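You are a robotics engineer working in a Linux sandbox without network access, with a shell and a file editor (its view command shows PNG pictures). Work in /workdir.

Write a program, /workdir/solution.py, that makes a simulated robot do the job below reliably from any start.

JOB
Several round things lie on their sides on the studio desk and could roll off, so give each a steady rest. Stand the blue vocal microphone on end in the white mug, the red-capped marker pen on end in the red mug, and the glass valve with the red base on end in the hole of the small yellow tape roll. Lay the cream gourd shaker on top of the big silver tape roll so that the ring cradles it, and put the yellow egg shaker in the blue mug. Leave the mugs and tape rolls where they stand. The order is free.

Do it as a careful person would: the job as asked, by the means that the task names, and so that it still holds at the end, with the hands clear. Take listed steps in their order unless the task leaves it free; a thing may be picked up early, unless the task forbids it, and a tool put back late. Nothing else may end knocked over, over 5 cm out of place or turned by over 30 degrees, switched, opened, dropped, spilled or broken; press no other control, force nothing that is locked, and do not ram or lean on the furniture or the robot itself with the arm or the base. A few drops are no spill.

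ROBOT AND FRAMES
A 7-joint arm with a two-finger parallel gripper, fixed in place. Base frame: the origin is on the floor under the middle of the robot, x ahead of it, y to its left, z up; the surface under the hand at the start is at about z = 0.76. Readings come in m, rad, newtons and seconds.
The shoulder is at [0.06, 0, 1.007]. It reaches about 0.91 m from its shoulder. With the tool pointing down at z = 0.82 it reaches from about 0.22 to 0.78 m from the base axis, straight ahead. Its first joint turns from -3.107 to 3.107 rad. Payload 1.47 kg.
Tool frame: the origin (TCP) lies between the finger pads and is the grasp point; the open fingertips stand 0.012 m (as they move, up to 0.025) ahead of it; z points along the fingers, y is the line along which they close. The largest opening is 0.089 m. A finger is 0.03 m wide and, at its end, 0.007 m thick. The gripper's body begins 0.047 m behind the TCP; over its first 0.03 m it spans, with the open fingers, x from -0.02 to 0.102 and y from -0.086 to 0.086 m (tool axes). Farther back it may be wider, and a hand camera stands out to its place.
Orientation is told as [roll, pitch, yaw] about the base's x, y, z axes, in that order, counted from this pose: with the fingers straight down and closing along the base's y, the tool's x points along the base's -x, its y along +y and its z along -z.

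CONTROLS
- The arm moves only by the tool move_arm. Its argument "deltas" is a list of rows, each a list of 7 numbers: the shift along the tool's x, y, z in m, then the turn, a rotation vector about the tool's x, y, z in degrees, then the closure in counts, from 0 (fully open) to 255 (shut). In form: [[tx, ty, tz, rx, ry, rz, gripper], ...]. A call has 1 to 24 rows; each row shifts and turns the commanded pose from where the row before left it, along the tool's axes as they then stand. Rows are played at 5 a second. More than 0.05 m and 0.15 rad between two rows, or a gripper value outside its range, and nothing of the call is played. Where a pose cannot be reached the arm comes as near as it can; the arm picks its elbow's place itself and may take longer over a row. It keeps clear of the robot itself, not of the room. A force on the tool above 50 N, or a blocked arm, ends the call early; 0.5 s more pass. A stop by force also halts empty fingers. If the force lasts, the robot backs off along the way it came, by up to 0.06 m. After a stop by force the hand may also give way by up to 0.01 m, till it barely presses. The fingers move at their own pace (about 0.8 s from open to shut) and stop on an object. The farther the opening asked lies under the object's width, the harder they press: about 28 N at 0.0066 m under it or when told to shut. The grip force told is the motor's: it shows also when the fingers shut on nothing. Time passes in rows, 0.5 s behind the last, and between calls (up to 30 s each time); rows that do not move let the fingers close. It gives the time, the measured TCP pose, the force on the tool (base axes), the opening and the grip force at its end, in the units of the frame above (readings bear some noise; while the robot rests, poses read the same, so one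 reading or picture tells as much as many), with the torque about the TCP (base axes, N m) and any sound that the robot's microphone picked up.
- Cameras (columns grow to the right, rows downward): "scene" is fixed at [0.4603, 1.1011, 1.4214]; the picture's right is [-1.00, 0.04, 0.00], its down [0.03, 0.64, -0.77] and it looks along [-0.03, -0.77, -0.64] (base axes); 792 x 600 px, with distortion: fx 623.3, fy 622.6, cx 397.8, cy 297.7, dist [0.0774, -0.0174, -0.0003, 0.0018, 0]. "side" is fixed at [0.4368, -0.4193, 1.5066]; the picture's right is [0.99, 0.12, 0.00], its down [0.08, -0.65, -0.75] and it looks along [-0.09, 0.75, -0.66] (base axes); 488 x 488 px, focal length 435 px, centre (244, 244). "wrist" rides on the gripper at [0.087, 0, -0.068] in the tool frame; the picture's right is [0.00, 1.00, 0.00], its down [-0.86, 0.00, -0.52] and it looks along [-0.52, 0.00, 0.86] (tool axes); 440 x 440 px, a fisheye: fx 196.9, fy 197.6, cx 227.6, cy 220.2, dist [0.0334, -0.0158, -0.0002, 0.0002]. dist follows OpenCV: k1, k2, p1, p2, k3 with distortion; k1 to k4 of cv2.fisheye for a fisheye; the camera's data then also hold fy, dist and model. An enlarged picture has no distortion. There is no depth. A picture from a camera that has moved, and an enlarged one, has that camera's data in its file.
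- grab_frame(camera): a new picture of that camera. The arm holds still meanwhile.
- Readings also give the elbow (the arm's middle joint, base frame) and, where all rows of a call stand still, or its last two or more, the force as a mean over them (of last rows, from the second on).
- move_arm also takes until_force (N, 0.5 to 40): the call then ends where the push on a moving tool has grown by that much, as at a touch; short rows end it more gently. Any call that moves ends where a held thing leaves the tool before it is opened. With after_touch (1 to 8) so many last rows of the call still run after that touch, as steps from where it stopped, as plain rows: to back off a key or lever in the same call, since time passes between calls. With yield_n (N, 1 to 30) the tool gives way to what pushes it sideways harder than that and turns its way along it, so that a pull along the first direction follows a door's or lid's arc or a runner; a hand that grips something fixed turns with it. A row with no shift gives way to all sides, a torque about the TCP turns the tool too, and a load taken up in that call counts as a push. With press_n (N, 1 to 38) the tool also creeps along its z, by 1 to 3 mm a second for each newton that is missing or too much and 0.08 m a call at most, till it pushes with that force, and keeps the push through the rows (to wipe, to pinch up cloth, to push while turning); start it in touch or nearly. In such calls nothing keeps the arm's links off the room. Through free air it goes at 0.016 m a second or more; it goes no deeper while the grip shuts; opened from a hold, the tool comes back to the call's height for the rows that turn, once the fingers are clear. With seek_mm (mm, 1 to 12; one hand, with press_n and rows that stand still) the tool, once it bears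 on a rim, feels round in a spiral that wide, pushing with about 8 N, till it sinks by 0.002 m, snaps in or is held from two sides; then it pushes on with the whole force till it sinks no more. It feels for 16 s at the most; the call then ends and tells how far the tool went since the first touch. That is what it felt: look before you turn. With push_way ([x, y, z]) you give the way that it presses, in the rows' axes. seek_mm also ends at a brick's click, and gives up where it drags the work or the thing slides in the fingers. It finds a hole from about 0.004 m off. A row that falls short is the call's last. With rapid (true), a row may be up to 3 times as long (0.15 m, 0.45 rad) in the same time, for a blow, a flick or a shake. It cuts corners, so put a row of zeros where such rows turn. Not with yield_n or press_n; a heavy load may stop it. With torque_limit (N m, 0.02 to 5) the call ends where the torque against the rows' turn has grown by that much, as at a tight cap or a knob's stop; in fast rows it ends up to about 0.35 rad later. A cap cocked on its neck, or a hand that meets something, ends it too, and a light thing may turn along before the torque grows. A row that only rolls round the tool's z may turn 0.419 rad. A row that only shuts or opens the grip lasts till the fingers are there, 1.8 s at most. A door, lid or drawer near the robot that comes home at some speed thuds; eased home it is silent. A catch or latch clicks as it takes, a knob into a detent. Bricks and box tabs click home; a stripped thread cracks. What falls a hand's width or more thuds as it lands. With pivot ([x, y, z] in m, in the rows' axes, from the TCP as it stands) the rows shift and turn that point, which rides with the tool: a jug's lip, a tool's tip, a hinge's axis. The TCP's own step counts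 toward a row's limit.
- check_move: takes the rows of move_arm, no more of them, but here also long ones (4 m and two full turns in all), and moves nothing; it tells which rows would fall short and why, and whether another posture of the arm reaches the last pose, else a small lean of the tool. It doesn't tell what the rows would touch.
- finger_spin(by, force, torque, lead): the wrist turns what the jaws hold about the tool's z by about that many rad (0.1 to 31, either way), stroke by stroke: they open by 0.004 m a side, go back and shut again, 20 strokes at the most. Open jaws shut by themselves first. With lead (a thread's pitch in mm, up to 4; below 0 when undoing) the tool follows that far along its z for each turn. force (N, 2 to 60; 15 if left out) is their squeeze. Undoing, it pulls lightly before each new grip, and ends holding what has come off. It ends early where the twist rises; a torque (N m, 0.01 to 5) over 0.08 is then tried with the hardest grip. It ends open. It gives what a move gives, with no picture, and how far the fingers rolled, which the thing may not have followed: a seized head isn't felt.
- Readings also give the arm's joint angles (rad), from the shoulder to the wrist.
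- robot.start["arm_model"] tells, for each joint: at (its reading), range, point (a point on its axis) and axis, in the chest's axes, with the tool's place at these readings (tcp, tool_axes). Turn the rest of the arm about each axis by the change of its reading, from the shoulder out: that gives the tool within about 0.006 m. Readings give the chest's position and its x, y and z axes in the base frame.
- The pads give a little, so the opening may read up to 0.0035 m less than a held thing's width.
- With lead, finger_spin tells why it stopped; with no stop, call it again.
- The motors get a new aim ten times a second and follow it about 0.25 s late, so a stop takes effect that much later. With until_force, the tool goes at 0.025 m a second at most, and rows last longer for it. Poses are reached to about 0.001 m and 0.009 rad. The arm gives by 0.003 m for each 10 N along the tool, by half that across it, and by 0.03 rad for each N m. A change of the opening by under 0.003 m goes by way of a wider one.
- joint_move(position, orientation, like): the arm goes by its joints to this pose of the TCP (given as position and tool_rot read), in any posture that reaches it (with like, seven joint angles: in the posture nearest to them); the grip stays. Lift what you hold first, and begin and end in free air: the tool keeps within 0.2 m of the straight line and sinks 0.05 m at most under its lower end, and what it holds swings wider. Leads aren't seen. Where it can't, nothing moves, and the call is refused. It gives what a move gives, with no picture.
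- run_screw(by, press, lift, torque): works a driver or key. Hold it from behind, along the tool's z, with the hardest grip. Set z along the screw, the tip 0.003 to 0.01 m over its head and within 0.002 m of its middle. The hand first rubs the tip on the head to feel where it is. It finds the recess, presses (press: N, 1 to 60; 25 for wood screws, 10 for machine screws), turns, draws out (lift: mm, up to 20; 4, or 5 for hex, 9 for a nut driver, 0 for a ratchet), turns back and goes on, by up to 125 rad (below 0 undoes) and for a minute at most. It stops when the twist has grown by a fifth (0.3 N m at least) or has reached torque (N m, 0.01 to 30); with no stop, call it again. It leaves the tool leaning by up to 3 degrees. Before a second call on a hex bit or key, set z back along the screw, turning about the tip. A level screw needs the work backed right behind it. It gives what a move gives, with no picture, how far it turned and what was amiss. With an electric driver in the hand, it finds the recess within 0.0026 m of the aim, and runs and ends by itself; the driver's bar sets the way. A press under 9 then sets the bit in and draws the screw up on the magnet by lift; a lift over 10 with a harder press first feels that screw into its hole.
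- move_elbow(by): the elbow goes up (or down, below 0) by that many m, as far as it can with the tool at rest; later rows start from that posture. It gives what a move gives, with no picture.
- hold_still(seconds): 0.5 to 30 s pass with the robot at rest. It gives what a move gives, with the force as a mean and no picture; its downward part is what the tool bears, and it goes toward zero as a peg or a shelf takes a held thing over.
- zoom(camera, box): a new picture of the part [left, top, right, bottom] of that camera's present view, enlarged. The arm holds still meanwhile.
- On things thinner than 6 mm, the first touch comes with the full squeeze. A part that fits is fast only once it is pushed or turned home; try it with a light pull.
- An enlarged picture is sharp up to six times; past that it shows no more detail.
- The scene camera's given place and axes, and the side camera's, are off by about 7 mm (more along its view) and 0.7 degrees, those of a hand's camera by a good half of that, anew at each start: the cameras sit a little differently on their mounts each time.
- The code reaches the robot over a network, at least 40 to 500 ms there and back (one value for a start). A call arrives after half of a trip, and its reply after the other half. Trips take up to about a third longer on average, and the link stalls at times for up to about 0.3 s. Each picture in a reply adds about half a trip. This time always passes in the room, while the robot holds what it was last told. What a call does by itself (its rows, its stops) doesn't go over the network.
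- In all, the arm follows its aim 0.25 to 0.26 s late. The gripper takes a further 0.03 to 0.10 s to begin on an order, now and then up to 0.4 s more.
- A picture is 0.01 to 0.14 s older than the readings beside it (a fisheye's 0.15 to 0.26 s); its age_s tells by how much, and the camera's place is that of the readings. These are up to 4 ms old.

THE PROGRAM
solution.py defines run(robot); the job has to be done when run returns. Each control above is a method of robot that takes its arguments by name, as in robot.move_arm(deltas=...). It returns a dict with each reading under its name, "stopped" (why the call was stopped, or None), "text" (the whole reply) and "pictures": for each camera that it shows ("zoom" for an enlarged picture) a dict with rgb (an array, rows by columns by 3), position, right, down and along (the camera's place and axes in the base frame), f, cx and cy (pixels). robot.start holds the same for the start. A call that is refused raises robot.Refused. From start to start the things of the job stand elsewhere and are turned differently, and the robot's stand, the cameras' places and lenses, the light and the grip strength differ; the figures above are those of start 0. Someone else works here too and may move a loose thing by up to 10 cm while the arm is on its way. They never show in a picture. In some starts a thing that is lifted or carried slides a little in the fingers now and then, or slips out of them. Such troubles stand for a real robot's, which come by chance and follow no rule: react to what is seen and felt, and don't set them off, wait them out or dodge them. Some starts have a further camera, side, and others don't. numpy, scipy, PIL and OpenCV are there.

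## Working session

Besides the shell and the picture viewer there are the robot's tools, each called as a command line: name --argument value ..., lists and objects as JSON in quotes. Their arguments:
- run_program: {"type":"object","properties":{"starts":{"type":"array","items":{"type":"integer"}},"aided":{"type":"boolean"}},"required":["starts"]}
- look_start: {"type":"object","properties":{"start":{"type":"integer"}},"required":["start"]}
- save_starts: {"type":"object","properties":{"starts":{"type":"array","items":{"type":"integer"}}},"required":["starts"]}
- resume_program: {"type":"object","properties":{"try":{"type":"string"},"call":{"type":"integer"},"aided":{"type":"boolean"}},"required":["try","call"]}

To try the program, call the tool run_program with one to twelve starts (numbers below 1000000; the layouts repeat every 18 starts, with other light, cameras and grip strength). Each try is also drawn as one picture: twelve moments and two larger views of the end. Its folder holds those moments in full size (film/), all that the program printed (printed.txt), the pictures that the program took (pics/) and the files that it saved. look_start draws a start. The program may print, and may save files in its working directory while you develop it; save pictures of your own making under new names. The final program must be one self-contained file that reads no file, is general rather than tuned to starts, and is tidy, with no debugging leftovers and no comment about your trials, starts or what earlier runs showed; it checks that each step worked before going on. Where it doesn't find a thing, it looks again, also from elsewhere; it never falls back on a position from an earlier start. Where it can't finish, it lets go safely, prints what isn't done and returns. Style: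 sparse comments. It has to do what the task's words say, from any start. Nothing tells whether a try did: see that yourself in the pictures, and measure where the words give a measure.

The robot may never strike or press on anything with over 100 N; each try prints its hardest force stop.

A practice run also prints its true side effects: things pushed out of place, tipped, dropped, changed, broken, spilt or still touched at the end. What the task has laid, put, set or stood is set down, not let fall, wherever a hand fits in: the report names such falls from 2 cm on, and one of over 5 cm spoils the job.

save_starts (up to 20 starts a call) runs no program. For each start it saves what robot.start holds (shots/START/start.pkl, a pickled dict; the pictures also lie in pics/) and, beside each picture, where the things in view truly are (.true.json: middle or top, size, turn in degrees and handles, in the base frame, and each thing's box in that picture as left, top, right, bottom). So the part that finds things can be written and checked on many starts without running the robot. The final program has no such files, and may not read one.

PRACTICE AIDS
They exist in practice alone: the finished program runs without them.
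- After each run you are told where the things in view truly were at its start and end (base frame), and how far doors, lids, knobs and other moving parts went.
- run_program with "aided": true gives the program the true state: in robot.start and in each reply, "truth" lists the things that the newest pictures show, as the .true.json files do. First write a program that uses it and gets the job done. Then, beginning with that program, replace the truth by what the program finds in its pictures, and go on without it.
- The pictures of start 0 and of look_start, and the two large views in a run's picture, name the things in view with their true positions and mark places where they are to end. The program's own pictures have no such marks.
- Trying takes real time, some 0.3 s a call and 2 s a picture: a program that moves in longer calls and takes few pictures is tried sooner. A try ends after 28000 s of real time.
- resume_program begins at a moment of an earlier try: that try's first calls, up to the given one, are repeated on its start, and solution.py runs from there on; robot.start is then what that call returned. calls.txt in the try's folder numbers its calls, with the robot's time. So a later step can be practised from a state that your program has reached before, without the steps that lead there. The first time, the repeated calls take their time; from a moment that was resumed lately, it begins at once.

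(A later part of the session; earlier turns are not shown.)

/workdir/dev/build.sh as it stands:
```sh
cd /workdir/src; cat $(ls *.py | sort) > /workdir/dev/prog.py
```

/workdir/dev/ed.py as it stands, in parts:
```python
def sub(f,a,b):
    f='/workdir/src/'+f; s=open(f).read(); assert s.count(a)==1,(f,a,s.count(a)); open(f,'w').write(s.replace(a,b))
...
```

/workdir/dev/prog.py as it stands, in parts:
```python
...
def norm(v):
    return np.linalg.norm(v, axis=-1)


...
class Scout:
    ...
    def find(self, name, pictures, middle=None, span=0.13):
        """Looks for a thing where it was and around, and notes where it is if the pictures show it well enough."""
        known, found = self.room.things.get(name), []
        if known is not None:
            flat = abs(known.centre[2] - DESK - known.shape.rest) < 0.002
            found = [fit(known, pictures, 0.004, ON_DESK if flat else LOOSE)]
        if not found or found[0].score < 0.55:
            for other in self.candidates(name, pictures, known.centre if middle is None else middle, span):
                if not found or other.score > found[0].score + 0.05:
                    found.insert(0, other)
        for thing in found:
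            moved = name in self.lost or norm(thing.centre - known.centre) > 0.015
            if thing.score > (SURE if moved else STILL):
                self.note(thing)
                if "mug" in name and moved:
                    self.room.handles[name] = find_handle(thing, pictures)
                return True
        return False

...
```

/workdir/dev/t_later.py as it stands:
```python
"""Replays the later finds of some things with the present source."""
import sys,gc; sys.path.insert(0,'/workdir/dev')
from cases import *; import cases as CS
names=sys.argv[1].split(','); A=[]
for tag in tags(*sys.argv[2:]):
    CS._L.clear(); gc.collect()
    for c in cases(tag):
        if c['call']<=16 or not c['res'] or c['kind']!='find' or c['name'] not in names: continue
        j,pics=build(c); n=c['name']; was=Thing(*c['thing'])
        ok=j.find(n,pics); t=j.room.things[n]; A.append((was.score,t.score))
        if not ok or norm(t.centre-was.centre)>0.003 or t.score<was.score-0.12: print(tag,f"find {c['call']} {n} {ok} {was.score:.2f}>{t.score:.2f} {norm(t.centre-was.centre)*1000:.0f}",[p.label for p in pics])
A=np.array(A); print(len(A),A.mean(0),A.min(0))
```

View /workdir/v/a.png

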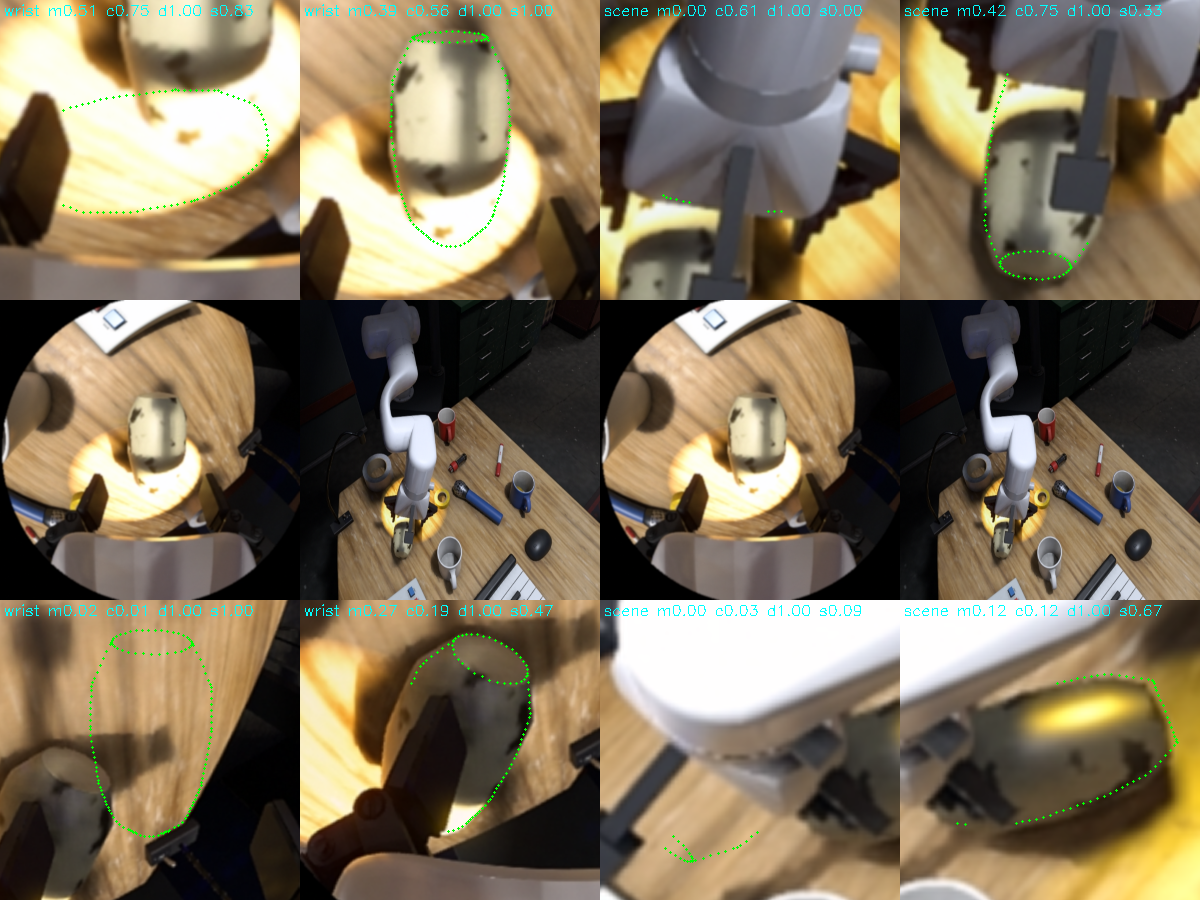

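```bash
cd /workdir; export OPENBLAS_NUM_THREADS=1; python - <<'E'
import sys; sys.path.insert(0,'/workdir/dev')
from ed import *
sub(J,'''                if not found or other.score > found[0].score + 0.05:
''','''                # A patch of lamplight looks much like the gourd.
                doubtful = name == "gourd" and name not in self.lost and norm(other.centre - known.centre) > 0.03
                if not found or other.score > found[0].score + (0.18 if doubtful else 0.05):
''')
E
sh dev/build.sh; awk 'length>120' dev/prog.py; python dev/t_later.py 'gourd' 023 026 027 028; sh dev/use_harness.sh True; cat solution.py; cat src/f_plan.py
```

```text
026_start102 find 81 gourd True 0.40>0.36 5 ['wrist', 'scene']
028_start143 find 55 gourd True 0.52>0.58 3 ['wrist', 'scene']
58 [0.48279712 0.4926373 ] [0.22632737 0.23814866]
import os,sys,shutil; os.environ['OPENBLAS_NUM_THREADS']='1'; sys.path.insert(0,'/workdir/dev')
import prog,harness
def run(robot):
    shutil.copy('/workdir/dev/prog.py','prog_used.py'); harness.run(robot,prog,noside=True)
# ---------------------------------------------------------------- planning

@dataclass
class Task:
    target: str
    grips: dict       # places along the thing to take it by, with their costs
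    pitches: dict     # leans of the hand toward the thing's nearer end, in degrees, with their costs
    depth: float      # how far the fingers reach past its axis
    contact: float    # the least length of contact with a pad
    floor: float      # the height of its middle when it rests in the target
    stands: bool


TASKS = {
    "egg": Task("blue mug", {-0.004: 0}, {0: 0, 15: 1, -15: 1, 30: 2, -30: 2}, 0.008, 0.02, 0.096, False),
    "gourd": Task("silver roll", {0.001: 0, -0.001: 0, 0.015: 0.6, -0.015: 0.6, 0.028: 1.5, -0.028: 1.5},
                  {0: 0, 10: 0.2, 20: 0.5, 30: 1, 40: 1.7, 50: 2.5, 60: 3.3}, 0.015, 0.022, 0.08, False),
    "pen": Task("red mug", {0.046: 0, 0.053: 0.5, -0.046: 2, -0.053: 2.5, 0.001: 5, -0.001: 5},
                {30: 0, 40: 0, 20: 0.3, 50: 0.6, 10: 1, 0: 2}, 0.007, 0.011, 0.075, True),
    "microphone": Task("white mug", {0.022: 0, 0.01: 0.5, -0.001: 5, -0.02: 9},
                       {30: 0, 20: 0.1, 40: 0.2, 10: 0.5, 0: 1, -10: 2, -20: 3, -30: 4, 50: 2, 60: 4},
                       0.017, 0.022, 0.113, True),
    "valve": Task("yellow roll", {0.018: 0, 0.008: 0.5, 0.0: 2, -0.012: 3, -0.024: 3.5},
                  {40: 0, 30: 0.3, 50: 0.4, 20: 1, 10: 2, 0: 3, -20: 4}, 0.0135, 0.02, 0.048, True),
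}
STANDOFF = 0.07
REGRASP_COST, HEMMED_IN_COST = 4, 5.5


@dataclass
class Move:
    """A tool pose that is reached from `outer` and left toward `away` in straight lines."""
    cost: float
    p: np.ndarray
    R: np.ndarray
    outer: np.ndarray
    away: np.ndarray
    q: np.ndarray       # the posture at `outer`
    width: float        # the opening of the empty fingers


def combinations(*choices):
    return [a.ravel() for a in np.meshgrid(*choices, indexing="ij")]


def carrying(held, axes, sides):
    """Tool axes that give the held thing these axes, and turn its upper side these ways."""
    return tool_axes(axes, sides) @ tool_axes(held.axis, np.asarray(held.side)).T


class Planner:
    def __init__(self, chain, room):
        self.chain, self.room = chain, room
        self.random = np.random.default_rng(0)
        self.bumps = []   # where the arm's balls were when something unseen stopped it

    def avoid(self, postures):
        self.bumps += list(self.chain.balls(np.array(postures), HAND_BALLS)[0])

    def clearance(self, q, width, held=None, skip=(), low=False):
        """The least gap around arm, hand and held thing. With `low` the latter two may come down to the desk."""
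        soft = finger_balls(width) if held is None else np.vstack([finger_balls(width), thing_balls(held)])
        centres, radii = self.chain.balls(q, np.vstack([HAND_BALLS, soft]))
        height = centres[..., 2] - DESK
        if low:
            height[:, -len(soft):] = 1
        gaps = [norm(centres[:, :len(bump)] - bump).max(1) - 0.06 for bump in self.bumps]
        return np.min(gaps + [(np.minimum(self.room.distance(centres, skip), height) - radii).min(1)], 0)

    def moves(self, cost, p, R, outer, legs, skip):
        """Keeps the poses that can be reached and left. `legs` lists (shift, opening, held thing) from each pose."""
        q, ok = self.chain.inverse(p, R)
        index = np.flatnonzero(ok)
        q, gap, ends = q[index], np.ones(len(index)), []
        cost = cost[index] + self.chain.strain(q)
        for shift, width, held in legs:
            if not len(index):
                return []
            end, ok = self.chain.inverse(p[index] + shift[index], R[index], q)
            for t in (0, 0.12, 0.3, 0.6, 1):
                gap = np.minimum(gap, self.clearance(q + t * (end - q), width, held, skip, low=True))
            cost = cost + 0.5 * self.chain.strain(end) + 2 * ramp(np.abs(end - q).max(1), 0.6, 1.2)
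            ok &= gap > -0.004
            index, q, gap, cost, ends = index[ok], q[ok], gap[ok], cost[ok], [e[ok] for e in ends + [end]]
        cost = cost + np.interp(gap, [-0.004, 0.003, 0.012, 0.03], [9, 2.5, 0.5, 0])
        return [Move(cost[k], p[i], R[i], p[i] + outer[i], p[i] + legs[-1][0][i], ends[0][k], legs[-1][1])
                for k, i in enumerate(index)]

    def grasps(self, thing, place, pitch, flip):
        """Ways to take a thing that all hold it alike, best first."""
        task, shape, u = TASKS[thing.name], thing.shape, thing.axis
        upright = abs(u[2]) > 0.6
        rolls = np.arange(0, 360, 20) if upright else np.array([0, 8, -8, 16, -16, 24, -24, 32, -32])
        roll, spare = combinations(np.radians(rolls), [0.024, 0.012, 0.007])
        above = turn(roll[:, None] * u) @ tool_axes(u, UP + [1e-6, 0, 0])[:, 0]
        sin, cos = np.sin(pitch), np.cos(pitch)
        R = tool_axes(-cos * above - sin * u, flip * (cos * u - sin * above))
        grip, width = thing.point(place), 2 * shape.radius_at(place)
        opening = np.minimum(width + spare, WIDEST)
        dip = np.maximum(*(np.abs(R[:, 2, 1]) * (w / 2 + 0.007) + fingertip(w) - fingertip(width)
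                           for w in (width, opening)))
        room_below = (grip[2] - DESK - 0.002 - dip) / np.maximum(above[:, 2], 0.3)
        depth = np.minimum(task.depth + (0 if task.stands else PAD_HALF * abs(sin)), room_below)
        x = np.linspace(-PAD_HALF, PAD_HALF, 31)
        behind = (depth[:, None] + sin * x - PAD_HALF * abs(sin)) / cos
        touch = (behind > 0.0015) & (behind < PAD_LENGTH)
        count = np.maximum(touch.sum(1), 1)
        p = (grip - (flip * dot(touch, x) / count)[:, None] * R[:, :, 0]
             - (fingertip(width) - dot(touch, behind) / count)[:, None] * R[:, :, 2])
        if (thing_distance(HAND_BALLS[:, :3], thing.in_tool(p[0], R[0])) - HAND_BALLS[:, 3]).min() < 0.003:
            return []
        firm = ((count - 1) * 0.001 / cos >= task.contact) & (depth > 0.5 * task.depth)
        cost = (np.interp(spare, [0.007, 0.012, 0.024], [3, 0.7, 0]) + 2 * (1 - depth / depth.max())
                + (0 if upright else 2 * np.abs(roll)))
        found = []
        for w in np.unique(opening[firm]):
            use = firm & (opening == w)
            back = -STANDOFF * R[use, :, 2]
            lift = 0.03 * UP + (0 if upright else 0.2) * level(back)
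            legs = [(back, w, None), (lift, width, None)]
            found += [replace(move, width=w) for move in
                      self.moves(cost[use], p[use], R[use], back, legs, [thing.name])]
        return sorted(found, key=lambda move: move.cost)

    def placings(self, held, width):
        """Ways to bring a held thing to rest in its target."""
        task, shape = TASKS[held.name], held.shape
        target = self.room.things[task.target]
        yaws = np.radians(np.arange(0, 360, 12))
        held = top_up(held)
        if task.stands:
            yaw, lean = combinations(yaws, np.radians([0, 8, 16] if "mug" in task.target else [0]))
            axes = unit(UP + np.tan(lean)[:, None] * heading(yaw))
            R = carrying(replace(held, side=UP), axes, heading(yaw))
            centres = target.centre + task.floor * UP + (task.floor - 0.052) * level(axes)
            cost = 8 * lean
            rise = (target.shape.top + 0.02 - task.floor - rest_foot(held)) * axes
        elif held.name == "gourd":
            yaw, roll = combinations(yaws, np.radians([0, 45, -45]))   # it has eight flat sides
            R = turn(roll[:, None] * heading(yaw)) @ carrying(held, heading(yaw), UP)
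            centres, cost = target.centre + task.floor * UP, 2 * np.abs(roll)
            rise = np.tile(0.035 * UP, (len(R), 1))
        else:
            yaw, lean = combinations(yaws, np.radians([0, 5, -5, 10, -10, 14, -14, 18, -18, 22, -22, 26, -26,
                                                       30, -30, 35, -35]))
            R = tool_axes(np.tan(lean)[:, None] * heading(yaw) - UP, heading(yaw))
            centres, cost = target.centre + (task.floor + 0.012 * np.abs(lean))[:, None] * UP, 5 * np.abs(lean)
            rise = np.tile(0.05 * UP, (len(R), 1))
        p = centres - R @ held.centre
        opening = min(WIDEST, width + 0.005 if held.name == "egg" else 2 * shape.radius + 0.02)
        skip = [held.name] + ([task.target] if held.name == "egg" else [])
        away = rise if held.name == "egg" else -STANDOFF * R[:, :, 2]
        return self.moves(cost, p, R, rise, [(rise, width, None), (away, opening, None)], skip)

    def layings(self, held, width):
        """Ways to lay a held thing on a free part of the desk, with its top toward the robot."""
        xy = grid(MAP_LOW, MAP_HIGH, 0.03).reshape(-1, 2)
        xy = xy[np.abs(norm(xy - SHOULDER[:2]) - 0.54) < 0.13]
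        k, swing = combinations(range(len(xy)), np.radians([0, 30, -30, 55, -55]))
        centres, axes = held.shape.lying(xy[k], np.arctan2(-xy[k, 1], SHOULDER[0] - xy[k, 0]) + swing)
        points = centres[:, None] + np.linspace(held.shape.foot, held.shape.top, 7)[:, None] * axes[:, None]
        gap = np.minimum(self.room.distance(points, [held.name]),
                         self.room.look_up(self.room.inland, points) - 0.03).min(1) - held.shape.radius
        cost = np.abs(swing) + 3 * ramp(gap, 0.05, 0.01) + 5 * ramp(norm(xy[k] - SHOULDER[:2]), 0.55, 0.75)
        if self.room.lamp is not None:   # its light washes the colours out
            cost += ramp(norm(level(centres - self.room.lamp[0] - self.room.lamp[1] @ LAMP_SPOT)), 0.16, 0.1)
        use = np.argsort(np.where(gap > 0.01, cost, np.inf))[:min(200, np.sum(gap > 0.01))]
        rise, found = np.tile(0.05 * UP, (len(use), 1)), []
        for lift in (0, 0.009, 0.018, 0.03):   # where it can't be laid flat, its far end goes down first
            if len(use) and len(found) < (3 if lift < 0.02 else 1):
                R = carrying(held, unit(axes[use] - np.sign(held.axis[2]) * lift / held.shape.top * UP), UP)
                legs = [(rise, width, None), (-STANDOFF * R[:, :, 2], min(WIDEST, width + 0.02), None)]
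                found += self.moves(cost[use] + 300 * lift, centres[use] + lift * UP - R @ held.centre, R, rise, legs,
                                    [held.name])
        return found

    def lookouts(self, point, distance, width, name):
        """Poses from which the wrist camera sees a point from above: their costs, postures and tool axes."""
        outward = np.arctan2(point[1], point[0] - SHOULDER[0])
        yaw, sight, lean, side = combinations(np.radians(np.arange(-150, 151, 30)), np.radians([0, 22]),
                                              np.radians([0, 15, 30, 45]), np.radians([0, 50, -50]))
        ray = unit(np.tan(lean)[:, None] * heading(outward + side) - UP)
        R = tool_axes(ray, heading(outward + yaw)) @ turn(sight[:, None] * [0, 1, 0])
        q, ok = self.chain.inverse(point - distance * ray - R @ CAMERA, R)
        ok &= (self.clearance(q, width) > 0.035) & ((lean > 0) | (side == 0))
        ok[ok] = [not self.room.hides(point - distance * way, point[None], name)[0] for way in ray[ok]]
        end_on = SHAPES[name].slender & (lean < 0.4)
        return (3 * lean + 8 * end_on + self.chain.strain(q))[ok], q[ok], R[ok]

    def plans(self, thing, regrasp, limit):
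        """Grasps that lead on, best first: the cost of all, the grasp, and whether it serves for the target."""
        task, found = TASKS[thing.name], []
        sequels = [(self.placings, 0)] + [(self.layings, REGRASP_COST)] * regrasp
        for base, place, pitch, flip in sorted(
                (a + b, place, np.radians(pitch if place >= 0 else -pitch), flip)
                for place, a in task.grips.items() for pitch, b in task.pitches.items() for flip in (1, -1)):
            bound = min([limit] + [plan[0] + 0.3 for plan in found])
            if base > bound:
                break
            group = self.grasps(thing, place, pitch, flip)[:3]
            for destinations, extra in sequels:
                if group and base + extra + group[0].cost < bound:
                    ends = destinations(thing.in_tool(group[0].p, group[0].R), 2 * thing.shape.radius_at(place))
                    for grasp in group if ends else []:
                        # The grip never comes out just as planned, so more than one end should be open.
                        costs = sorted(end.cost + travel(grasp.q, end.q) for end in ends)
                        onward = np.mean((costs + [costs[0] + 6] * 2)[:3])
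                        found.append((base + grasp.cost + extra + onward, grasp, not extra))
        return sorted((plan for plan in found if plan[0] < limit), key=lambda plan: plan[0])

    def escape(self, q, gaps):
        """Small steps that lead from a posture out into the open."""
        steps = [q]
        while len(steps) < 9 and gaps(steps[-1][None])[0] < 0.045:
            shifts = unit(self.random.normal(0, 1, (150, 7)) * [0.6, 0.6, 0.1, 1, 1, 1, 0.5])
            tries = np.clip(steps[-1] + 0.08 * shifts, self.chain.low, self.chain.high)
            steps.append(tries[np.argmax(gaps(tries) + gaps((tries + steps[-1]) / 2))])
        return steps

    def route(self, start, goal, width, held=None):
        """Postures that lead from one posture to another clear of everything, with a load over the desk; or None."""
        def gaps(q):
            return self.clearance(q, width, held, [held.name] if held else [])

        ends = np.array([start, goal])
        end_gaps = gaps(ends)

        def over_desk(q, border):
            p, R = self.chain.forward(np.vstack([ends, q]))[:2]
            load = level(p + R @ held.centre)
            inland = self.room.look_up(self.room.inland, load)
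            need = (inland[:2] - 0.012 + 0.4 * norm(load[:, None] - load[:2])).min(1)
            return np.all(inland >= np.minimum(need, border))

        def passable(a, b, margin=0.025, border=0.07):
            q = np.linspace(a, b, int(np.abs(b - a).max() / 0.03) + 3)
            tcp = self.chain.forward(q)[0]
            need = np.minimum(margin, (end_gaps - 0.003 + 0.035 * norm(q[:, None] - ends)).min(1))
            return (segment_distance(tcp, tcp[0], tcp[-1] + 1e-6).max() < 0.12
                    and tcp[:, 2].min() > min(tcp[0, 2], tcp[-1, 2]) - 0.03
                    and (held is None or over_desk(q, border)) and np.all(gaps(q) > need))

        if passable(start, goal):
            return [goal]
        for scatter, *eased in ((0.04,), (0.1,), (0.1, 0.016, 0.025), (0.18, 0.01, -np.inf)):
            way_out, way_in = self.escape(start, gaps), self.escape(goal, gaps)
            between = np.linspace(way_out[-1], way_in[-1], 5)[self.random.integers(5, size=90)]
            p, R = self.chain.forward(between)[:2]
            p += self.random.normal(0, scatter, p.shape) * [1, 1, 0]
            p[:, 2] += self.random.uniform(0, 0.05 + 1.6 * scatter, len(p))
            q, ok = self.chain.inverse(p, R, between)
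            nodes = np.vstack([ends, *way_out[1:], *way_in[1:], q[ok & (gaps(q) > 0.03)]])
            tcp = self.chain.forward(nodes)[0]
            lengths = travel(nodes[:, None], nodes) + norm(tcp[:, None] - tcp) + 0.05
            checked = set()
            for _ in range(200):
                reach, before = dijkstra(lengths, indices=1, return_predecessors=True)
                if np.isinf(reach[0]):
                    break
                path = [0]
                while path[-1] != 1:
                    path.append(before[path[-1]])
                for a, b in zip(path, path[1:]):
                    if (a, b) not in checked and not passable(nodes[a], nodes[b], *eased):
                        lengths[a, b] = lengths[b, a] = np.inf
                        lengths[[a, b]] += 0.02   # other ways through these postures are likely blocked too
                        break
                    checked.add((a, b))
                else:
                    return list(nodes[path[1:]])
        return None


def top_up(held):
    """The held thing with its axis toward the end that will be on top: the pen may stand on either."""
    return replace(held, axis=-held.axis) if held.name == "pen" and held.centre @ held.axis > 0 else held


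def rest_foot(thing):
    """How far its lowest point lies along the axis; the valve's pins stand out from its outline."""
    return -0.048 if thing.name == "valve" else thing.shape.foot


def travel(a, b):
    return 0.15 * norm((a - b) * [1.5, 1.5, 1, 1, 1, 1, 0.7])
```

run_program --starts '[144,153,154,155,156,157,158,159,160,161,162,163]' --aided true

```text
start 144: the program ran to its end; ended at 325 s after 227 calls; force stops 0; side effects: none; picture: runs/029_start144/film.png
truly, at the start (base frame, m): gourd shaker middle [0.591, 0.084, 0.795], turned 128.0 degrees; duct tape middle [0.469, 0.249, 0.784], turned 99.0 degrees; egg shaker middle [0.171, 0.395, 0.781], turned -160.0 degrees; mug middle [0.523, 0.704, 0.807], turned 45.0 degrees; marker pen middle [0.428, 0.603, 0.769], turned 135.0 degrees; mug middle [0.264, 0.35, 0.807], turned 45.0 degrees; vocal microphone middle [0.549, 0.54, 0.784], turned -35.0 degrees; mug middle [0.773, 0.392, 0.807], turned -83.0 degrees; amplifier valve middle [0.342, 0.53, 0.775], turned 99.0 degrees; insulating tape middle [0.551, 0.369, 0.769], turned -34.0 degrees
truly, at the end (base frame, m): gourd shaker middle [0.473, 0.246, 0.841], turned 120.0 degrees; duct tape middle [0.469, 0.249, 0.784], turned 99.0 degrees; egg shaker middle [0.519, 0.688, 0.788], turned 145.0 degrees; mug middle [0.522, 0.704, 0.807], turned 45.0 degrees; marker pen middle [0.252, 0.337, 0.834], turned -160.0 degrees; mug middle [0.264, 0.35, 0.807], turned 45.0 degrees; vocal microphone middle [0.773, 0.412, 0.872], turned 81.0 degrees; mug middle [0.773, 0.392, 0.807], turned -83.0 degrees; amplifier valve middle [0.551, 0.37, 0.807], turned 47.0 degrees; insulating tape middle [0.551, 0.369, 0.769],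 turned -34.0 degrees
truly, parts that move: desk writing board slides from 0 (shut) to 320 (open) mm: 0 at the start, 0 to 0 on the way, 0 at the end; keyboard c six key turns from 0 (shut) to 2 (open) degrees: -0 at the start, -0 to -0 on the way, -0 at the end; transport remote save button slides from 0 (shut) to 4 (open) mm: -0 at the start, -0 to -0 on the way, -0 at the end; keyboard b five key turns from 0 (shut) to 2 (open) degrees: -0 at the start, -0 to -0 on the way, -0 at the end; transport remote record button slides from 0 (shut) to 4 (open) mm: -0 at the start, -0 to -0 on the way, -0 at the end; transport remote tempo knob turns from 0 (shut) to 270 (open) degrees: 180 at the start, 180 to 180 on the way, 180 at the end; transport remote play button slides from 0 (shut) to 4 (open) mm: -0 at the start, -0 to -0 on the way, -0 at the end; transport remote stop button slides from 0 (shut) to 4 (open) mm: -0 at the start, -0 to -0 on the way, -0 at the end
Trouble: the gourd is gone from its place
All five things are at rest.
wall 430s cpu 83s calls 227 rss 240MB

start 153: the program ran to its end; ended at 326 s after 199 calls; force stops 0; side effects: none; picture: runs/029_start153/film.png
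truly, at the start (base frame, m): gourd shaker middle [0.475, 0.133, 0.795], turned 14.0 degrees; duct tape middle [0.567, -0.024, 0.784], turned 138.0 degrees; egg shaker middle [0.27, 0.502, 0.781], turned 89.0 degrees; mug middle [0.542, 0.615, 0.807], turned 45.0 degrees; marker pen middle [0.368, 0.577, 0.769], turned 155.0 degrees; mug middle [0.365, 0.228, 0.807], turned 56.0 degrees; vocal microphone middle [0.628, 0.456, 0.784], turned -147.0 degrees; mug middle [0.769, 0.313, 0.807], turned 78.0 degrees; amplifier valve middle [0.395, 0.396, 0.775], turned -180.0 degrees; insulating tape middle [0.586, 0.262, 0.769], turned -135.0 degrees
truly, at the end (base frame, m): gourd shaker middle [0.564, -0.024, 0.843], turned -132.0 degrees; duct tape middle [0.567, -0.024, 0.784], turned 138.0 degrees; egg shaker middle [0.53, 0.598, 0.788], turned 108.0 degrees; mug middle [0.542, 0.615, 0.807], turned 45.0 degrees; marker pen middle [0.352, 0.216, 0.834], turned -117.0 degrees; mug middle [0.365, 0.228, 0.807], turned 56.0 degrees; vocal microphone middle [0.759, 0.3, 0.872], turned 63.0 degrees; mug middle [0.769, 0.313, 0.807], turned 78.0 degrees; amplifier valve middle [0.588, 0.265, 0.807], turned 31.0 degrees; insulating tape middle [0.587, 0.264, 0.769], turned -135.0 degrees
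truly, parts that move: transport remote save button slides from 0 (shut) to 4 (open) mm: -0 at the start, -0 to -0 on the way, -0 at the end; keyboard c six key turns from 0 (shut) to 2 (open) degrees: -0 at the start, -0 to -0 on the way, -0 at the end; transport remote record button slides from 0 (shut) to 4 (open) mm: -0 at the start, -0 to -0 on the way, -0 at the end; keyboard b five key turns from 0 (shut) to 2 (open) degrees: -0 at the start, -0 to -0 on the way, -0 at the end; transport remote play button slides from 0 (shut) to 4 (open) mm: -0 at the start, -0 to -0 on the way, -0 at the end; keyboard a sharp five key turns from 0 (shut) to 2 (open) degrees: -0 at the start, -0 to -0 on the way, -0 at the end; transport remote tempo knob turns from 0 (shut) to 270 (open) degrees: 180 at the start, 180 to 180 on the way, 180 at the end; transport remote stop button slides from 0 (shut) to 4 (open) mm: -0 at the start, -0 to -0 on the way, -0 at the end
Trouble: the gourd is gone from its place
REFUSED joint_move it found no way there; nothing moved
All five things are at rest.
wall 427s cpu 72s calls 199 rss 227MB

start 154: the program ran to its end; ended at 294 s after 201 calls; force stops 0; side effects: none; picture: runs/029_start154/film.png
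truly, at the start (base frame, m): gourd shaker middle [0.634, 0.025, 0.795], turned -159.0 degrees; duct tape middle [0.45, 0.126, 0.784], turned -28.0 degrees; egg shaker middle [0.234, 0.473, 0.781], turned -135.0 degrees; mug middle [0.509, 0.694, 0.807], turned 156.0 degrees; marker pen middle [0.356, 0.557, 0.769], turned -108.0 degrees; mug middle [0.253, 0.324, 0.807], turned -68.0 degrees; vocal microphone middle [0.653, 0.547, 0.784], turned -154.0 degrees; mug middle [0.74, 0.363, 0.807], turned 167.0 degrees; amplifier valve middle [0.43, 0.4, 0.775], turned 6.0 degrees; insulating tape middle [0.556, 0.333, 0.769], turned -101.0 degrees
truly, at the end (base frame, m): gourd shaker middle [0.45, 0.126, 0.843], turned -132.0 degrees; duct tape middle [0.45, 0.126, 0.784], turned -28.0 degrees; egg shaker middle [0.517, 0.684, 0.793], turned 146.0 degrees; mug middle [0.506, 0.694, 0.807], turned 152.0 degrees; marker pen middle [0.249, 0.342, 0.834], turned 172.0 degrees; mug middle [0.253, 0.324, 0.807], turned -68.0 degrees; vocal microphone middle [0.756, 0.359, 0.872], turned 85.0 degrees; mug middle [0.74, 0.363, 0.807], turned 167.0 degrees; amplifier valve middle [0.558, 0.333, 0.807], turned 61.0 degrees; insulating tape middle [0.556, 0.333, 0.769], turned -101.0 degrees
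truly, parts that move: right gooseneck lamp switch turns from 0 (shut) to 38 (open) degrees: 38 at the start, 38 to 38 on the way, 38 at the end; desk writing board slides from 0 (shut) to 320 (open) mm: 0 at the start, 0 to 0 on the way, 0 at the end; keyboard c six key turns from 0 (shut) to 2 (open) degrees: -0 at the start, -0 to -0 on the way, -0 at the end; keyboard b five key turns from 0 (shut) to 2 (open) degrees: -0 at the start, -0 to -0 on the way, -0 at the end; transport remote save button slides from 0 (shut) to 4 (open) mm: -0 at the start, -0 to -0 on the way, -0 at the end; transport remote record button slides from 0 (shut) to 4 (open) mm: -0 at the start, -0 to -0 on the way, -0 at the end; transport remote tempo knob turns from 0 (shut) to 270 (open) degrees: 180 at the start, 180 to 180 on the way, 180 at the end; transport remote play button slides from 0 (shut) to 4 (open) mm: -0 at the start, -0 to -0 on the way, -0 at the end
All five things are at rest.
wall 395s cpu 65s calls 201 rss 224MB

start 155: the program ran to its end; ended at 309 s after 187 calls; force stops 0; side effects: none; picture: runs/029_start155/film.png
truly, at the start (base frame, m): gourd shaker middle [0.774, 0.053, 0.795], turned -176.0 degrees; duct tape middle [0.474, 0.03, 0.784], turned 16.0 degrees; egg shaker middle [0.157, 0.46, 0.781], turned -148.0 degrees; mug middle [0.492, 0.665, 0.807], turned 45.0 degrees; marker pen middle [0.37, 0.648, 0.769], turned -135.0 degrees; mug middle [0.339, 0.253, 0.807], turned -12.0 degrees; vocal microphone middle [0.496, 0.518, 0.784], turned -62.0 degrees; mug middle [0.703, 0.38, 0.807], turned 167.0 degrees; amplifier valve middle [0.247, 0.367, 0.775], turned 139.0 degrees; insulating tape middle [0.525, 0.367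, 0.769], turned 44.0 degrees
truly, at the end (base frame, m): gourd shaker middle [0.476, 0.025, 0.841], turned 96.0 degrees; duct tape middle [0.474, 0.031, 0.784], turned 16.0 degrees; egg shaker middle [0.475, 0.657, 0.788], turned 134.0 degrees; mug middle [0.49, 0.664, 0.807], turned 45.0 degrees; marker pen middle [0.321, 0.253, 0.834], turned -55.0 degrees; mug middle [0.339, 0.253, 0.807], turned -12.0 degrees; vocal microphone middle [0.719, 0.376, 0.872], turned 66.0 degrees; mug middle [0.703, 0.38, 0.807], turned 167.0 degrees; amplifier valve middle [0.527, 0.367, 0.807], turned 42.0 degrees; insulating tape middle [0.526, 0.367, 0.769], turned 43.0 degrees
truly, parts that move: desk writing board slides from 0 (shut) to 320 (open) mm: 0 at the start, 0 to 0 on the way, 0 at the end; keyboard c six key turns from 0 (shut) to 2 (open) degrees: -0 at the start, -0 to -0 on the way, -0 at the end; keyboard b five key turns from 0 (shut) to 2 (open) degrees: -0 at the start, -0 to -0 on the way, -0 at the end; transport remote save button slides from 0 (shut) to 4 (open) mm: -0 at the start, -0 to -0 on the way, -0 at the end; keyboard a five key turns from 0 (shut) to 2 (open) degrees: -0 at the start, -0 to -0 on the way, -0 at the end; transport remote record button slides from 0 (shut) to 4 (open) mm: -0 at the start, -0 to -0 on the way, -0 at the end; transport remote tempo knob turns from 0 (shut) to 270 (open) degrees: 180 at the start, 180 to 180 on the way, 180 at the end; transport remote play button slides from 0 (shut) to 4 (open) mm: -0 at the start, -0 to -0 on the way, -0 at the end
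All five things are at rest.
wall 365s cpu 54s calls 187 rss 223MB

start 156: the program ran to its end; ended at 281 s after 181 calls; force stops 0; side effects: none; picture: runs/029_start156/film.png
truly, at the start (base frame, m): gourd shaker middle [0.677, 0.158, 0.795], turned 51.0 degrees; duct tape middle [0.412, 0.158, 0.784], turned -98.0 degrees; egg shaker middle [0.078, 0.465, 0.781], turned 170.0 degrees; mug middle [0.49, 0.667, 0.807], turned 45.0 degrees; marker pen middle [0.256, 0.563, 0.769], turned -69.0 degrees; mug middle [0.27, 0.228, 0.807], turned -125.0 degrees; vocal microphone middle [0.525, 0.476, 0.784], turned -131.0 degrees; mug middle [0.716, 0.377, 0.807], turned -75.0 degrees; amplifier valve middle [0.406, 0.397, 0.775], turned 152.0 degrees; insulating tape middle [0.534, 0.315, 0.769], turned -135.0 degrees
truly, at the end (base frame, m): gourd shaker middle [0.408, 0.159, 0.842], turned -1.0 degrees; duct tape middle [0.412, 0.158, 0.784], turned -98.0 degrees; egg shaker middle [0.475, 0.658, 0.788], turned 136.0 degrees; mug middle [0.49, 0.667, 0.807], turned 45.0 degrees; marker pen middle [0.28, 0.246, 0.834], turned -80.0 degrees; mug middle [0.27, 0.228, 0.807], turned -125.0 degrees; vocal microphone middle [0.705, 0.398, 0.872], turned 68.0 degrees; mug middle [0.716, 0.377, 0.807], turned -75.0 degrees; amplifier valve middle [0.532, 0.323, 0.807], turned 36.0 degrees; insulating tape middle [0.532, 0.322, 0.769], turned -135.0 degrees
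truly, parts that move: transport remote save button slides from 0 (shut) to 4 (open) mm: -0 at the start, -0 to -0 on the way, -0 at the end; transport remote record button slides from 0 (shut) to 4 (open) mm: -0 at the start, -0 to -0 on the way, -0 at the end; keyboard c six key turns from 0 (shut) to 2 (open) degrees: -0 at the start, -0 to -0 on the way, -0 at the end; transport remote tempo knob turns from 0 (shut) to 270 (open) degrees: 180 at the start, 180 to 180 on the way, 180 at the end; transport remote play button slides from 0 (shut) to 4 (open) mm: -0 at the start, -0 to -0 on the way, -0 at the end; transport remote stop button slides from 0 (shut) to 4 (open) mm: -0 at the start, -0 to -0 on the way, -0 at the end; keyboard b five key turns from 0 (shut) to 2 (open) degrees: -0 at the start, -0 to -0 on the way, -0 at the end; keyboard a five key turns from 0 (shut) to 2 (open) degrees: -0 at the start, -0 to -0 on the way, -0 at the end
All five things are at rest.
wall 364s cpu 56s calls 181 rss 223MB

start 157: the program ran to its end; ended at 288 s after 192 calls; force stops 0; side effects: none; picture: runs/029_start157/film.png
truly, at the start (base frame, m): gourd shaker middle [0.822, 0.022, 0.795], turned -150.0 degrees; duct tape middle [0.418, 0.105, 0.784], turned 156.0 degrees; egg shaker middle [0.349, 0.575, 0.781], turned 112.0 degrees; mug middle [0.478, 0.636, 0.807], turned -121.0 degrees; marker pen middle [0.391, 0.486, 0.769], turned -135.0 degrees; mug middle [0.231, 0.286, 0.807], turned -165.0 degrees; vocal microphone middle [0.547, 0.553, 0.784], turned 139.0 degrees; mug middle [0.717, 0.338, 0.807], turned -104.0 degrees; amplifier valve middle [0.417, 0.413, 0.775], turned 138.0 degrees; insulating tape middle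 [0.494, 0.288, 0.769], turned 119.0 degrees
truly, at the end (base frame, m): gourd shaker middle [0.418, 0.107, 0.843], turned -73.0 degrees; duct tape middle [0.418, 0.105, 0.784], turned 156.0 degrees; egg shaker middle [0.489, 0.647, 0.788], turned 130.0 degrees; mug middle [0.478, 0.636, 0.807], turned -121.0 degrees; marker pen middle [0.247, 0.289, 0.834], turned 161.0 degrees; mug middle [0.231, 0.286, 0.807], turned -165.0 degrees; vocal microphone middle [0.719, 0.356, 0.872], turned 57.0 degrees; mug middle [0.717, 0.338, 0.807], turned -104.0 degrees; amplifier valve middle [0.493, 0.289, 0.807], turned 30.0 degrees; insulating tape middle [0.494, 0.288, 0.769], turned 119.0 degrees
truly, parts that move: right gooseneck lamp switch turns from 0 (shut) to 38 (open) degrees: 38 at the start, 38 to 38 on the way, 38 at the end; desk writing board slides from 0 (shut) to 320 (open) mm: 0 at the start, 0 to 0 on the way, 0 at the end; keyboard c six key turns from 0 (shut) to 2 (open) degrees: -0 at the start, -0 to -0 on the way, -0 at the end; keyboard b five key turns from 0 (shut) to 2 (open) degrees: -0 at the start, -0 to -0 on the way, -0 at the end; transport remote save button slides from 0 (shut) to 4 (open) mm: -0 at the start, -0 to -0 on the way, -0 at the end; transport remote record button slides from 0 (shut) to 4 (open) mm: -0 at the start, -0 to -0 on the way, -0 at the end; transport remote tempo knob turns from 0 (shut) to 270 (open) degrees: 180 at the start, 180 to 180 on the way, 180 at the end; transport remote play button slides from 0 (shut) to 4 (open) mm: -0 at the start, -0 to -0 on the way, -0 at the end
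REFUSED joint_move it found no way there; nothing moved
All five things are at rest.
wall 358s cpu 56s calls 192 rss 223MB

start 158: the program ran to its end; ended at 361 s after 255 calls; force stops 0; side effects: none; picture: runs/029_start158/film.png
truly, at the start (base frame, m): gourd shaker middle [0.607, 0.192, 0.795], turned 94.0 degrees; duct tape middle [0.45, 0.103, 0.784], turned -160.0 degrees; egg shaker middle [0.344, 0.568, 0.781], turned 5.0 degrees; mug middle [0.489, 0.682, 0.807], turned 20.0 degrees; marker pen middle [0.412, 0.52, 0.769], turned 58.0 degrees; mug middle [0.328, 0.298, 0.807], turned 122.0 degrees; vocal microphone middle [0.557, 0.529, 0.784], turned -58.0 degrees; mug middle [0.753, 0.383, 0.807], turned 118.0 degrees; amplifier valve middle [0.409, 0.388, 0.775], turned 130.0 degrees; insulating tape middle [0.554, 0.337, 0.769], turned 26.0 degrees; desk writing board middle [0.463, 0.381, 0.679], slid to 0.0 (shut 0.0, open 0.32)
truly, at the end (base frame, m): gourd shaker middle [0.45, 0.103, 0.843], turned 96.0 degrees; duct tape middle [0.45, 0.103, 0.784], turned -160.0 degrees; egg shaker middle [0.474, 0.679, 0.788], turned -57.0 degrees; mug middle [0.489, 0.682, 0.807], turned 20.0 degrees; marker pen middle [0.334, 0.277, 0.834], turned 137.0 degrees; mug middle [0.328, 0.298, 0.807], turned 122.0 degrees; vocal microphone middle [0.762, 0.37, 0.872], turned 66.0 degrees; mug middle [0.753, 0.383, 0.807], turned 118.0 degrees; amplifier valve middle [0.555, 0.336, 0.807], turned 30.0 degrees; insulating tape middle [0.554, 0.337, 0.769], turned 26.0 degrees
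truly, parts that move: desk writing board slides from 0 (shut) to 320 (open) mm: 0 at the start, 0 to 0 on the way, 0 at the end; right gooseneck lamp switch turns from 0 (shut) to 38 (open) degrees: 38 at the start, 38 to 38 on the way, 38 at the end; keyboard c six key turns from 0 (shut) to 2 (open) degrees: -0 at the start, -0 to -0 on the way, -0 at the end; keyboard b five key turns from 0 (shut) to 2 (open) degrees: -0 at the start, -0 to -0 on the way, -0 at the end; keyboard a five key turns from 0 (shut) to 2 (open) degrees: -0 at the start, -0 to -0 on the way, -0 at the end; keyboard a sharp five key turns from 0 (shut) to 2 (open) degrees: -0 at the start, -0 to -0 on the way, -0 at the end; transport remote save button slides from 0 (shut) to 4 (open) mm: -0 at the start, -0 to -0 on the way, -0 at the end; transport remote record button slides from 0 (shut) to 4 (open) mm: -0 at the start, -0 to -0 on the way, -0 at the end
Trouble: the fingers missed the pen
Trouble: the held thing left the tool; the commanded pose is now the measured one
REFUSED joint_move it found no way there; nothing moved
All five things are at rest.
wall 435s cpu 75s calls 255 rss 226MB

start 159: the program ran to its end; ended at 279 s after 182 calls; force stops 0; side effects: none; picture: runs/029_start159/film.png
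truly, at the start (base frame, m): gourd shaker middle [0.697, 0.011, 0.795], turned 65.0 degrees; duct tape middle [0.489, 0.036, 0.784], turned 115.0 degrees; egg shaker middle [0.251, 0.377, 0.781], turned 95.0 degrees; mug middle [0.551, 0.605, 0.807], turned 45.0 degrees; marker pen middle [0.437, 0.522, 0.769], turned -7.0 degrees; mug middle [0.331, 0.196, 0.807], turned 27.0 degrees; vocal microphone middle [0.557, 0.402, 0.784], turned 144.0 degrees; mug middle [0.783, 0.304, 0.807], turned 106.0 degrees; amplifier valve middle [0.362, 0.337, 0.775], turned -112.0 degrees; insulating tape middle [0.595, 0.253, 0.769], turned -135.0 degrees
truly, at the end (base frame, m): gourd shaker middle [0.487, 0.03, 0.841], turned 72.0 degrees; duct tape middle [0.489, 0.036, 0.784], turned 115.0 degrees; egg shaker middle [0.546, 0.594, 0.788], turned 155.0 degrees; mug middle [0.551, 0.605, 0.807], turned 45.0 degrees; marker pen middle [0.316, 0.185, 0.834], turned -100.0 degrees; mug middle [0.331, 0.196, 0.807], turned 27.0 degrees; vocal microphone middle [0.784, 0.29, 0.872], turned 67.0 degrees; mug middle [0.783, 0.304, 0.807], turned 106.0 degrees; amplifier valve middle [0.596, 0.255, 0.807], turned 46.0 degrees; insulating tape middle [0.597, 0.255, 0.769], turned -134.0 degrees
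truly, parts that move: right gooseneck lamp switch turns from 0 (shut) to 38 (open) degrees: 38 at the start, 38 to 38 on the way, 38 at the end; desk writing board slides from 0 (shut) to 320 (open) mm: 0 at the start, 0 to 0 on the way, 0 at the end; keyboard c six key turns from 0 (shut) to 2 (open) degrees: -0 at the start, -0 to -0 on the way, -0 at the end; transport remote save button slides from 0 (shut) to 4 (open) mm: -0 at the start, -0 to -0 on the way, -0 at the end; transport remote record button slides from 0 (shut) to 4 (open) mm: -0 at the start, -0 to -0 on the way, -0 at the end; keyboard b five key turns from 0 (shut) to 2 (open) degrees: -0 at the start, -0 to -0 on the way, -0 at the end; transport remote tempo knob turns from 0 (shut) to 270 (open) degrees: 180 at the start, 180 to 180 on the way, 180 at the end; transport remote play button slides from 0 (shut) to 4 (open) mm: -0 at the start, -0 to -0 on the way, -0 at the end
All five things are at rest.
wall 356s cpu 60s calls 182 rss 224MB

start 160: the program ran to its end; ended at 284 s after 205 calls; force stops 0; side effects: none; picture: runs/029_start160/film.png
truly, at the start (base frame, m): gourd shaker middle [0.807, 0.054, 0.795], turned -76.0 degrees; duct tape middle [0.424, 0.112, 0.784], turned -72.0 degrees; egg shaker middle [0.135, 0.383, 0.781], turned -14.0 degrees; mug middle [0.464, 0.692, 0.807], turned 45.0 degrees; marker pen middle [0.364, 0.593, 0.769], turned -119.0 degrees; mug middle [0.327, 0.263, 0.807], turned 34.0 degrees; vocal microphone middle [0.496, 0.584, 0.784], turned 128.0 degrees; mug middle [0.68, 0.259, 0.807], turned -69.0 degrees; amplifier valve middle [0.339, 0.432, 0.775], turned 80.0 degrees; insulating tape middle [0.615, 0.371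, 0.769], turned -51.0 degrees
truly, at the end (base frame, m): gourd shaker middle [0.426, 0.11, 0.842], turned -144.0 degrees; duct tape middle [0.424, 0.112, 0.784], turned -72.0 degrees; egg shaker middle [0.457, 0.679, 0.788], turned -26.0 degrees; mug middle [0.464, 0.692, 0.807], turned 45.0 degrees; marker pen middle [0.314, 0.252, 0.834], turned -60.0 degrees; mug middle [0.327, 0.263, 0.807], turned 34.0 degrees; vocal microphone middle [0.677, 0.274, 0.872], turned 24.0 degrees; mug middle [0.68, 0.259, 0.807], turned -69.0 degrees; amplifier valve middle [0.614, 0.371, 0.807], turned 42.0 degrees; insulating tape middle [0.615, 0.371, 0.769], turned -51.0 degrees
truly, parts that move: right gooseneck lamp switch turns from 0 (shut) to 38 (open) degrees: 38 at the start, 38 to 38 on the way, 38 at the end; desk writing board slides from 0 (shut) to 320 (open) mm: 0 at the start, 0 to 0 on the way, 0 at the end; keyboard c six key turns from 0 (shut) to 2 (open) degrees: -0 at the start, -0 to -0 on the way, -0 at the end; keyboard b five key turns from 0 (shut) to 2 (open) degrees: -0 at the start, -0 to -0 on the way, -0 at the end; transport remote save button slides from 0 (shut) to 4 (open) mm: -0 at the start, -0 to -0 on the way, -0 at the end; keyboard a sharp five key turns from 0 (shut) to 2 (open) degrees: -0 at the start, -0 to -0 on the way, -0 at the end; transport remote record button slides from 0 (shut) to 4 (open) mm: -0 at the start, -0 to -0 on the way, -0 at the end; transport remote play button slides from 0 (shut) to 4 (open) mm: -0 at the start, -0 to -0 on the way, -0 at the end
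All five things are at rest.
wall 340s cpu 50s calls 205 rss 227MB

start 161: the program ran to its end; ended at 311 s after 182 calls; force stops 0; side effects: none; picture: runs/029_start161/film.png
truly, at the start (base frame, m): gourd shaker middle [0.701, 0.153, 0.795], turned 4.0 degrees; duct tape middle [0.504, -0.001, 0.784], turned 153.0 degrees; egg shaker middle [0.159, 0.401, 0.781], turned -54.0 degrees; mug middle [0.56, 0.587, 0.807], turned 14.0 degrees; marker pen middle [0.401, 0.511, 0.769], turned -10.0 degrees; mug middle [0.314, 0.275, 0.807], turned 17.0 degrees; vocal microphone middle [0.577, 0.416, 0.784], turned -29.0 degrees; mug middle [0.788, 0.33, 0.807], turned 17.0 degrees; amplifier valve middle [0.432, 0.332, 0.775], turned -135.0 degrees; insulating tape middle [0.573, 0.276, 0.769], turned -135.0 degrees; right gooseneck lamp switch middle [0.668, -0.081, 0.789], turned to 38.0 degrees (shut 0.0, open 38.0)
truly, at the end (base frame, m): gourd shaker middle [0.507, -0.003, 0.842], turned -11.0 degrees; duct tape middle [0.504, -0.001, 0.784], turned 153.0 degrees; egg shaker middle [0.542, 0.585, 0.788], turned -57.0 degrees; mug middle [0.56, 0.587, 0.807], turned 14.0 degrees; marker pen middle [0.295, 0.269, 0.834], turned -71.0 degrees; mug middle [0.314, 0.275, 0.807], turned 17.0 degrees; vocal microphone middle [0.775, 0.324, 0.872], turned 66.0 degrees; mug middle [0.788, 0.33, 0.807], turned 17.0 degrees; amplifier valve middle [0.572, 0.275, 0.807], turned 43.0 degrees; insulating tape middle [0.573, 0.276, 0.769], turned -135.0 degrees
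truly, parts that move: right gooseneck lamp switch turns from 0 (shut) to 38 (open) degrees: 38 at the start, 38 to 38 on the way, 38 at the end; desk writing board slides from 0 (shut) to 320 (open) mm: 0 at the start, 0 to 0 on the way, 0 at the end; keyboard c six key turns from 0 (shut) to 2 (open) degrees: -0 at the start, -0 to -0 on the way, -0 at the end; transport remote save button slides from 0 (shut) to 4 (open) mm: -0 at the start, -0 to -0 on the way, -0 at the end; keyboard b five key turns from 0 (shut) to 2 (open) degrees: -0 at the start, -0 to -0 on the way, -0 at the end; transport remote record button slides from 0 (shut) to 4 (open) mm: -0 at the start, -0 to -0 on the way, -0 at the end; transport remote tempo knob turns from 0 (shut) to 270 (open) degrees: 180 at the start, 180 to 180 on the way, 180 at the end; transport remote play button slides from 0 (shut) to 4 (open) mm: -0 at the start, -0 to -0 on the way, -0 at the end
All five things are at rest.
wall 372s cpu 58s calls 182 rss 223MB

start 162: the program ran to its end; ended at 301 s after 182 calls; force stops 0; side effects: none; picture: runs/029_start162/film.png
truly, at the start (base frame, m): gourd shaker middle [0.591, 0.083, 0.795], turned 128.0 degrees; duct tape middle [0.47, 0.249, 0.784], turned 99.0 degrees; egg shaker middle [0.171, 0.395, 0.781], turned -160.0 degrees; mug middle [0.523, 0.704, 0.807], turned 45.0 degrees; marker pen middle [0.429, 0.602, 0.769], turned 135.0 degrees; mug middle [0.264, 0.35, 0.807], turned 45.0 degrees; vocal microphone middle [0.549, 0.539, 0.784], turned -35.0 degrees; mug middle [0.773, 0.392, 0.807], turned -83.0 degrees; amplifier valve middle [0.342, 0.529, 0.775], turned 99.0 degrees; insulating tape middle [0.551, 0.368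, 0.769], turned -34.0 degrees
truly, at the end (base frame, m): gourd shaker middle [0.473, 0.246, 0.842], turned 144.0 degrees; duct tape middle [0.469, 0.249, 0.784], turned 99.0 degrees; egg shaker middle [0.499, 0.696, 0.793], turned 153.0 degrees; mug middle [0.52, 0.702, 0.807], turned 44.0 degrees; marker pen middle [0.249, 0.337, 0.834], turned -160.0 degrees; mug middle [0.264, 0.35, 0.807], turned 45.0 degrees; vocal microphone middle [0.766, 0.409, 0.872], turned 78.0 degrees; mug middle [0.773, 0.392, 0.807], turned -83.0 degrees; amplifier valve middle [0.551, 0.371, 0.807], turned 42.0 degrees; insulating tape middle [0.551, 0.369, 0.769], turned -35.0 degrees
truly, parts that move: keyboard c six key turns from 0 (shut) to 2 (open) degrees: -0 at the start, -0 to -0 on the way, -0 at the end; transport remote save button slides from 0 (shut) to 4 (open) mm: -0 at the start, -0 to -0 on the way, -0 at the end; keyboard b five key turns from 0 (shut) to 2 (open) degrees: -0 at the start, -0 to -0 on the way, -0 at the end; transport remote record button slides from 0 (shut) to 4 (open) mm: -0 at the start, -0 to -0 on the way, -0 at the end; keyboard a sharp five key turns from 0 (shut) to 2 (open) degrees: -0 at the start, -0 to -0 on the way, -0 at the end; transport remote tempo knob turns from 0 (shut) to 270 (open) degrees: 180 at the start, 180 to 180 on the way, 180 at the end; transport remote play button slides from 0 (shut) to 4 (open) mm: -0 at the start, -0 to -0 on the way, -0 at the end; right gooseneck lamp switch turns from 0 (shut) to 38 (open) degrees: 38 at the start, 38 to 38 on the way, 38 at the end
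All five things are at rest.
wall 364s cpu 57s calls 182 rss 222MB

start 163: the program ran to its end; ended at 285 s after 185 calls; force stops 0; side effects: none; picture: runs/029_start163/film.png
truly, at the start (base frame, m): gourd shaker middle [0.829, 0.068, 0.795], turned 115.0 degrees; duct tape middle [0.515, 0.04, 0.784], turned 134.0 degrees; egg shaker middle [0.307, 0.34, 0.781], turned -97.0 degrees; mug middle [0.549, 0.608, 0.807], turned 45.0 degrees; marker pen middle [0.322, 0.463, 0.769], turned -21.0 degrees; mug middle [0.364, 0.19, 0.807], turned 21.0 degrees; vocal microphone middle [0.573, 0.421, 0.784], turned -128.0 degrees; mug middle [0.765, 0.305, 0.807], turned 20.0 degrees; amplifier valve middle [0.423, 0.321, 0.775], turned 126.0 degrees; insulating tape middle [0.593, 0.256, 0.769], turned -135.0 degrees
truly, at the end (base frame, m): gourd shaker middle [0.515, 0.039, 0.843], turned 85.0 degrees; duct tape middle [0.516, 0.04, 0.784], turned 134.0 degrees; egg shaker middle [0.544, 0.591, 0.789], turned 121.0 degrees; mug middle [0.549, 0.608, 0.807], turned 45.0 degrees; marker pen middle [0.346, 0.183, 0.834], turned -104.0 degrees; mug middle [0.364, 0.19, 0.807], turned 21.0 degrees; vocal microphone middle [0.746, 0.299, 0.872], turned 54.0 degrees; mug middle [0.765, 0.305, 0.807], turned 20.0 degrees; amplifier valve middle [0.593, 0.256, 0.807], turned 30.0 degrees; insulating tape middle [0.593, 0.256, 0.769], turned -135.0 degrees
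truly, parts that move: right gooseneck lamp switch turns from 0 (shut) to 38 (open) degrees: 38 at the start, 38 to 38 on the way, 38 at the end; desk writing board slides from 0 (shut) to 320 (open) mm: 0 at the start, 0 to 0 on the way, 0 at the end; transport remote save button slides from 0 (shut) to 4 (open) mm: -0 at the start, -0 to -0 on the way, -0 at the end; keyboard c six key turns from 0 (shut) to 2 (open) degrees: -0 at the start, -0 to -0 on the way, -0 at the end; transport remote record button slides from 0 (shut) to 4 (open) mm: -0 at the start, -0 to -0 on the way, -0 at the end; keyboard b five key turns from 0 (shut) to 2 (open) degrees: -0 at the start, -0 to -0 on the way, -0 at the end; transport remote tempo knob turns from 0 (shut) to 270 (open) degrees: 180 at the start, 180 to 180 on the way, 180 at the end; transport remote play button slides from 0 (shut) to 4 (open) mm: -0 at the start, -0 to -0 on the way, -0 at the end
All five things are at rest.
wall 333s cpu 52s calls 185 rss 229MB
```

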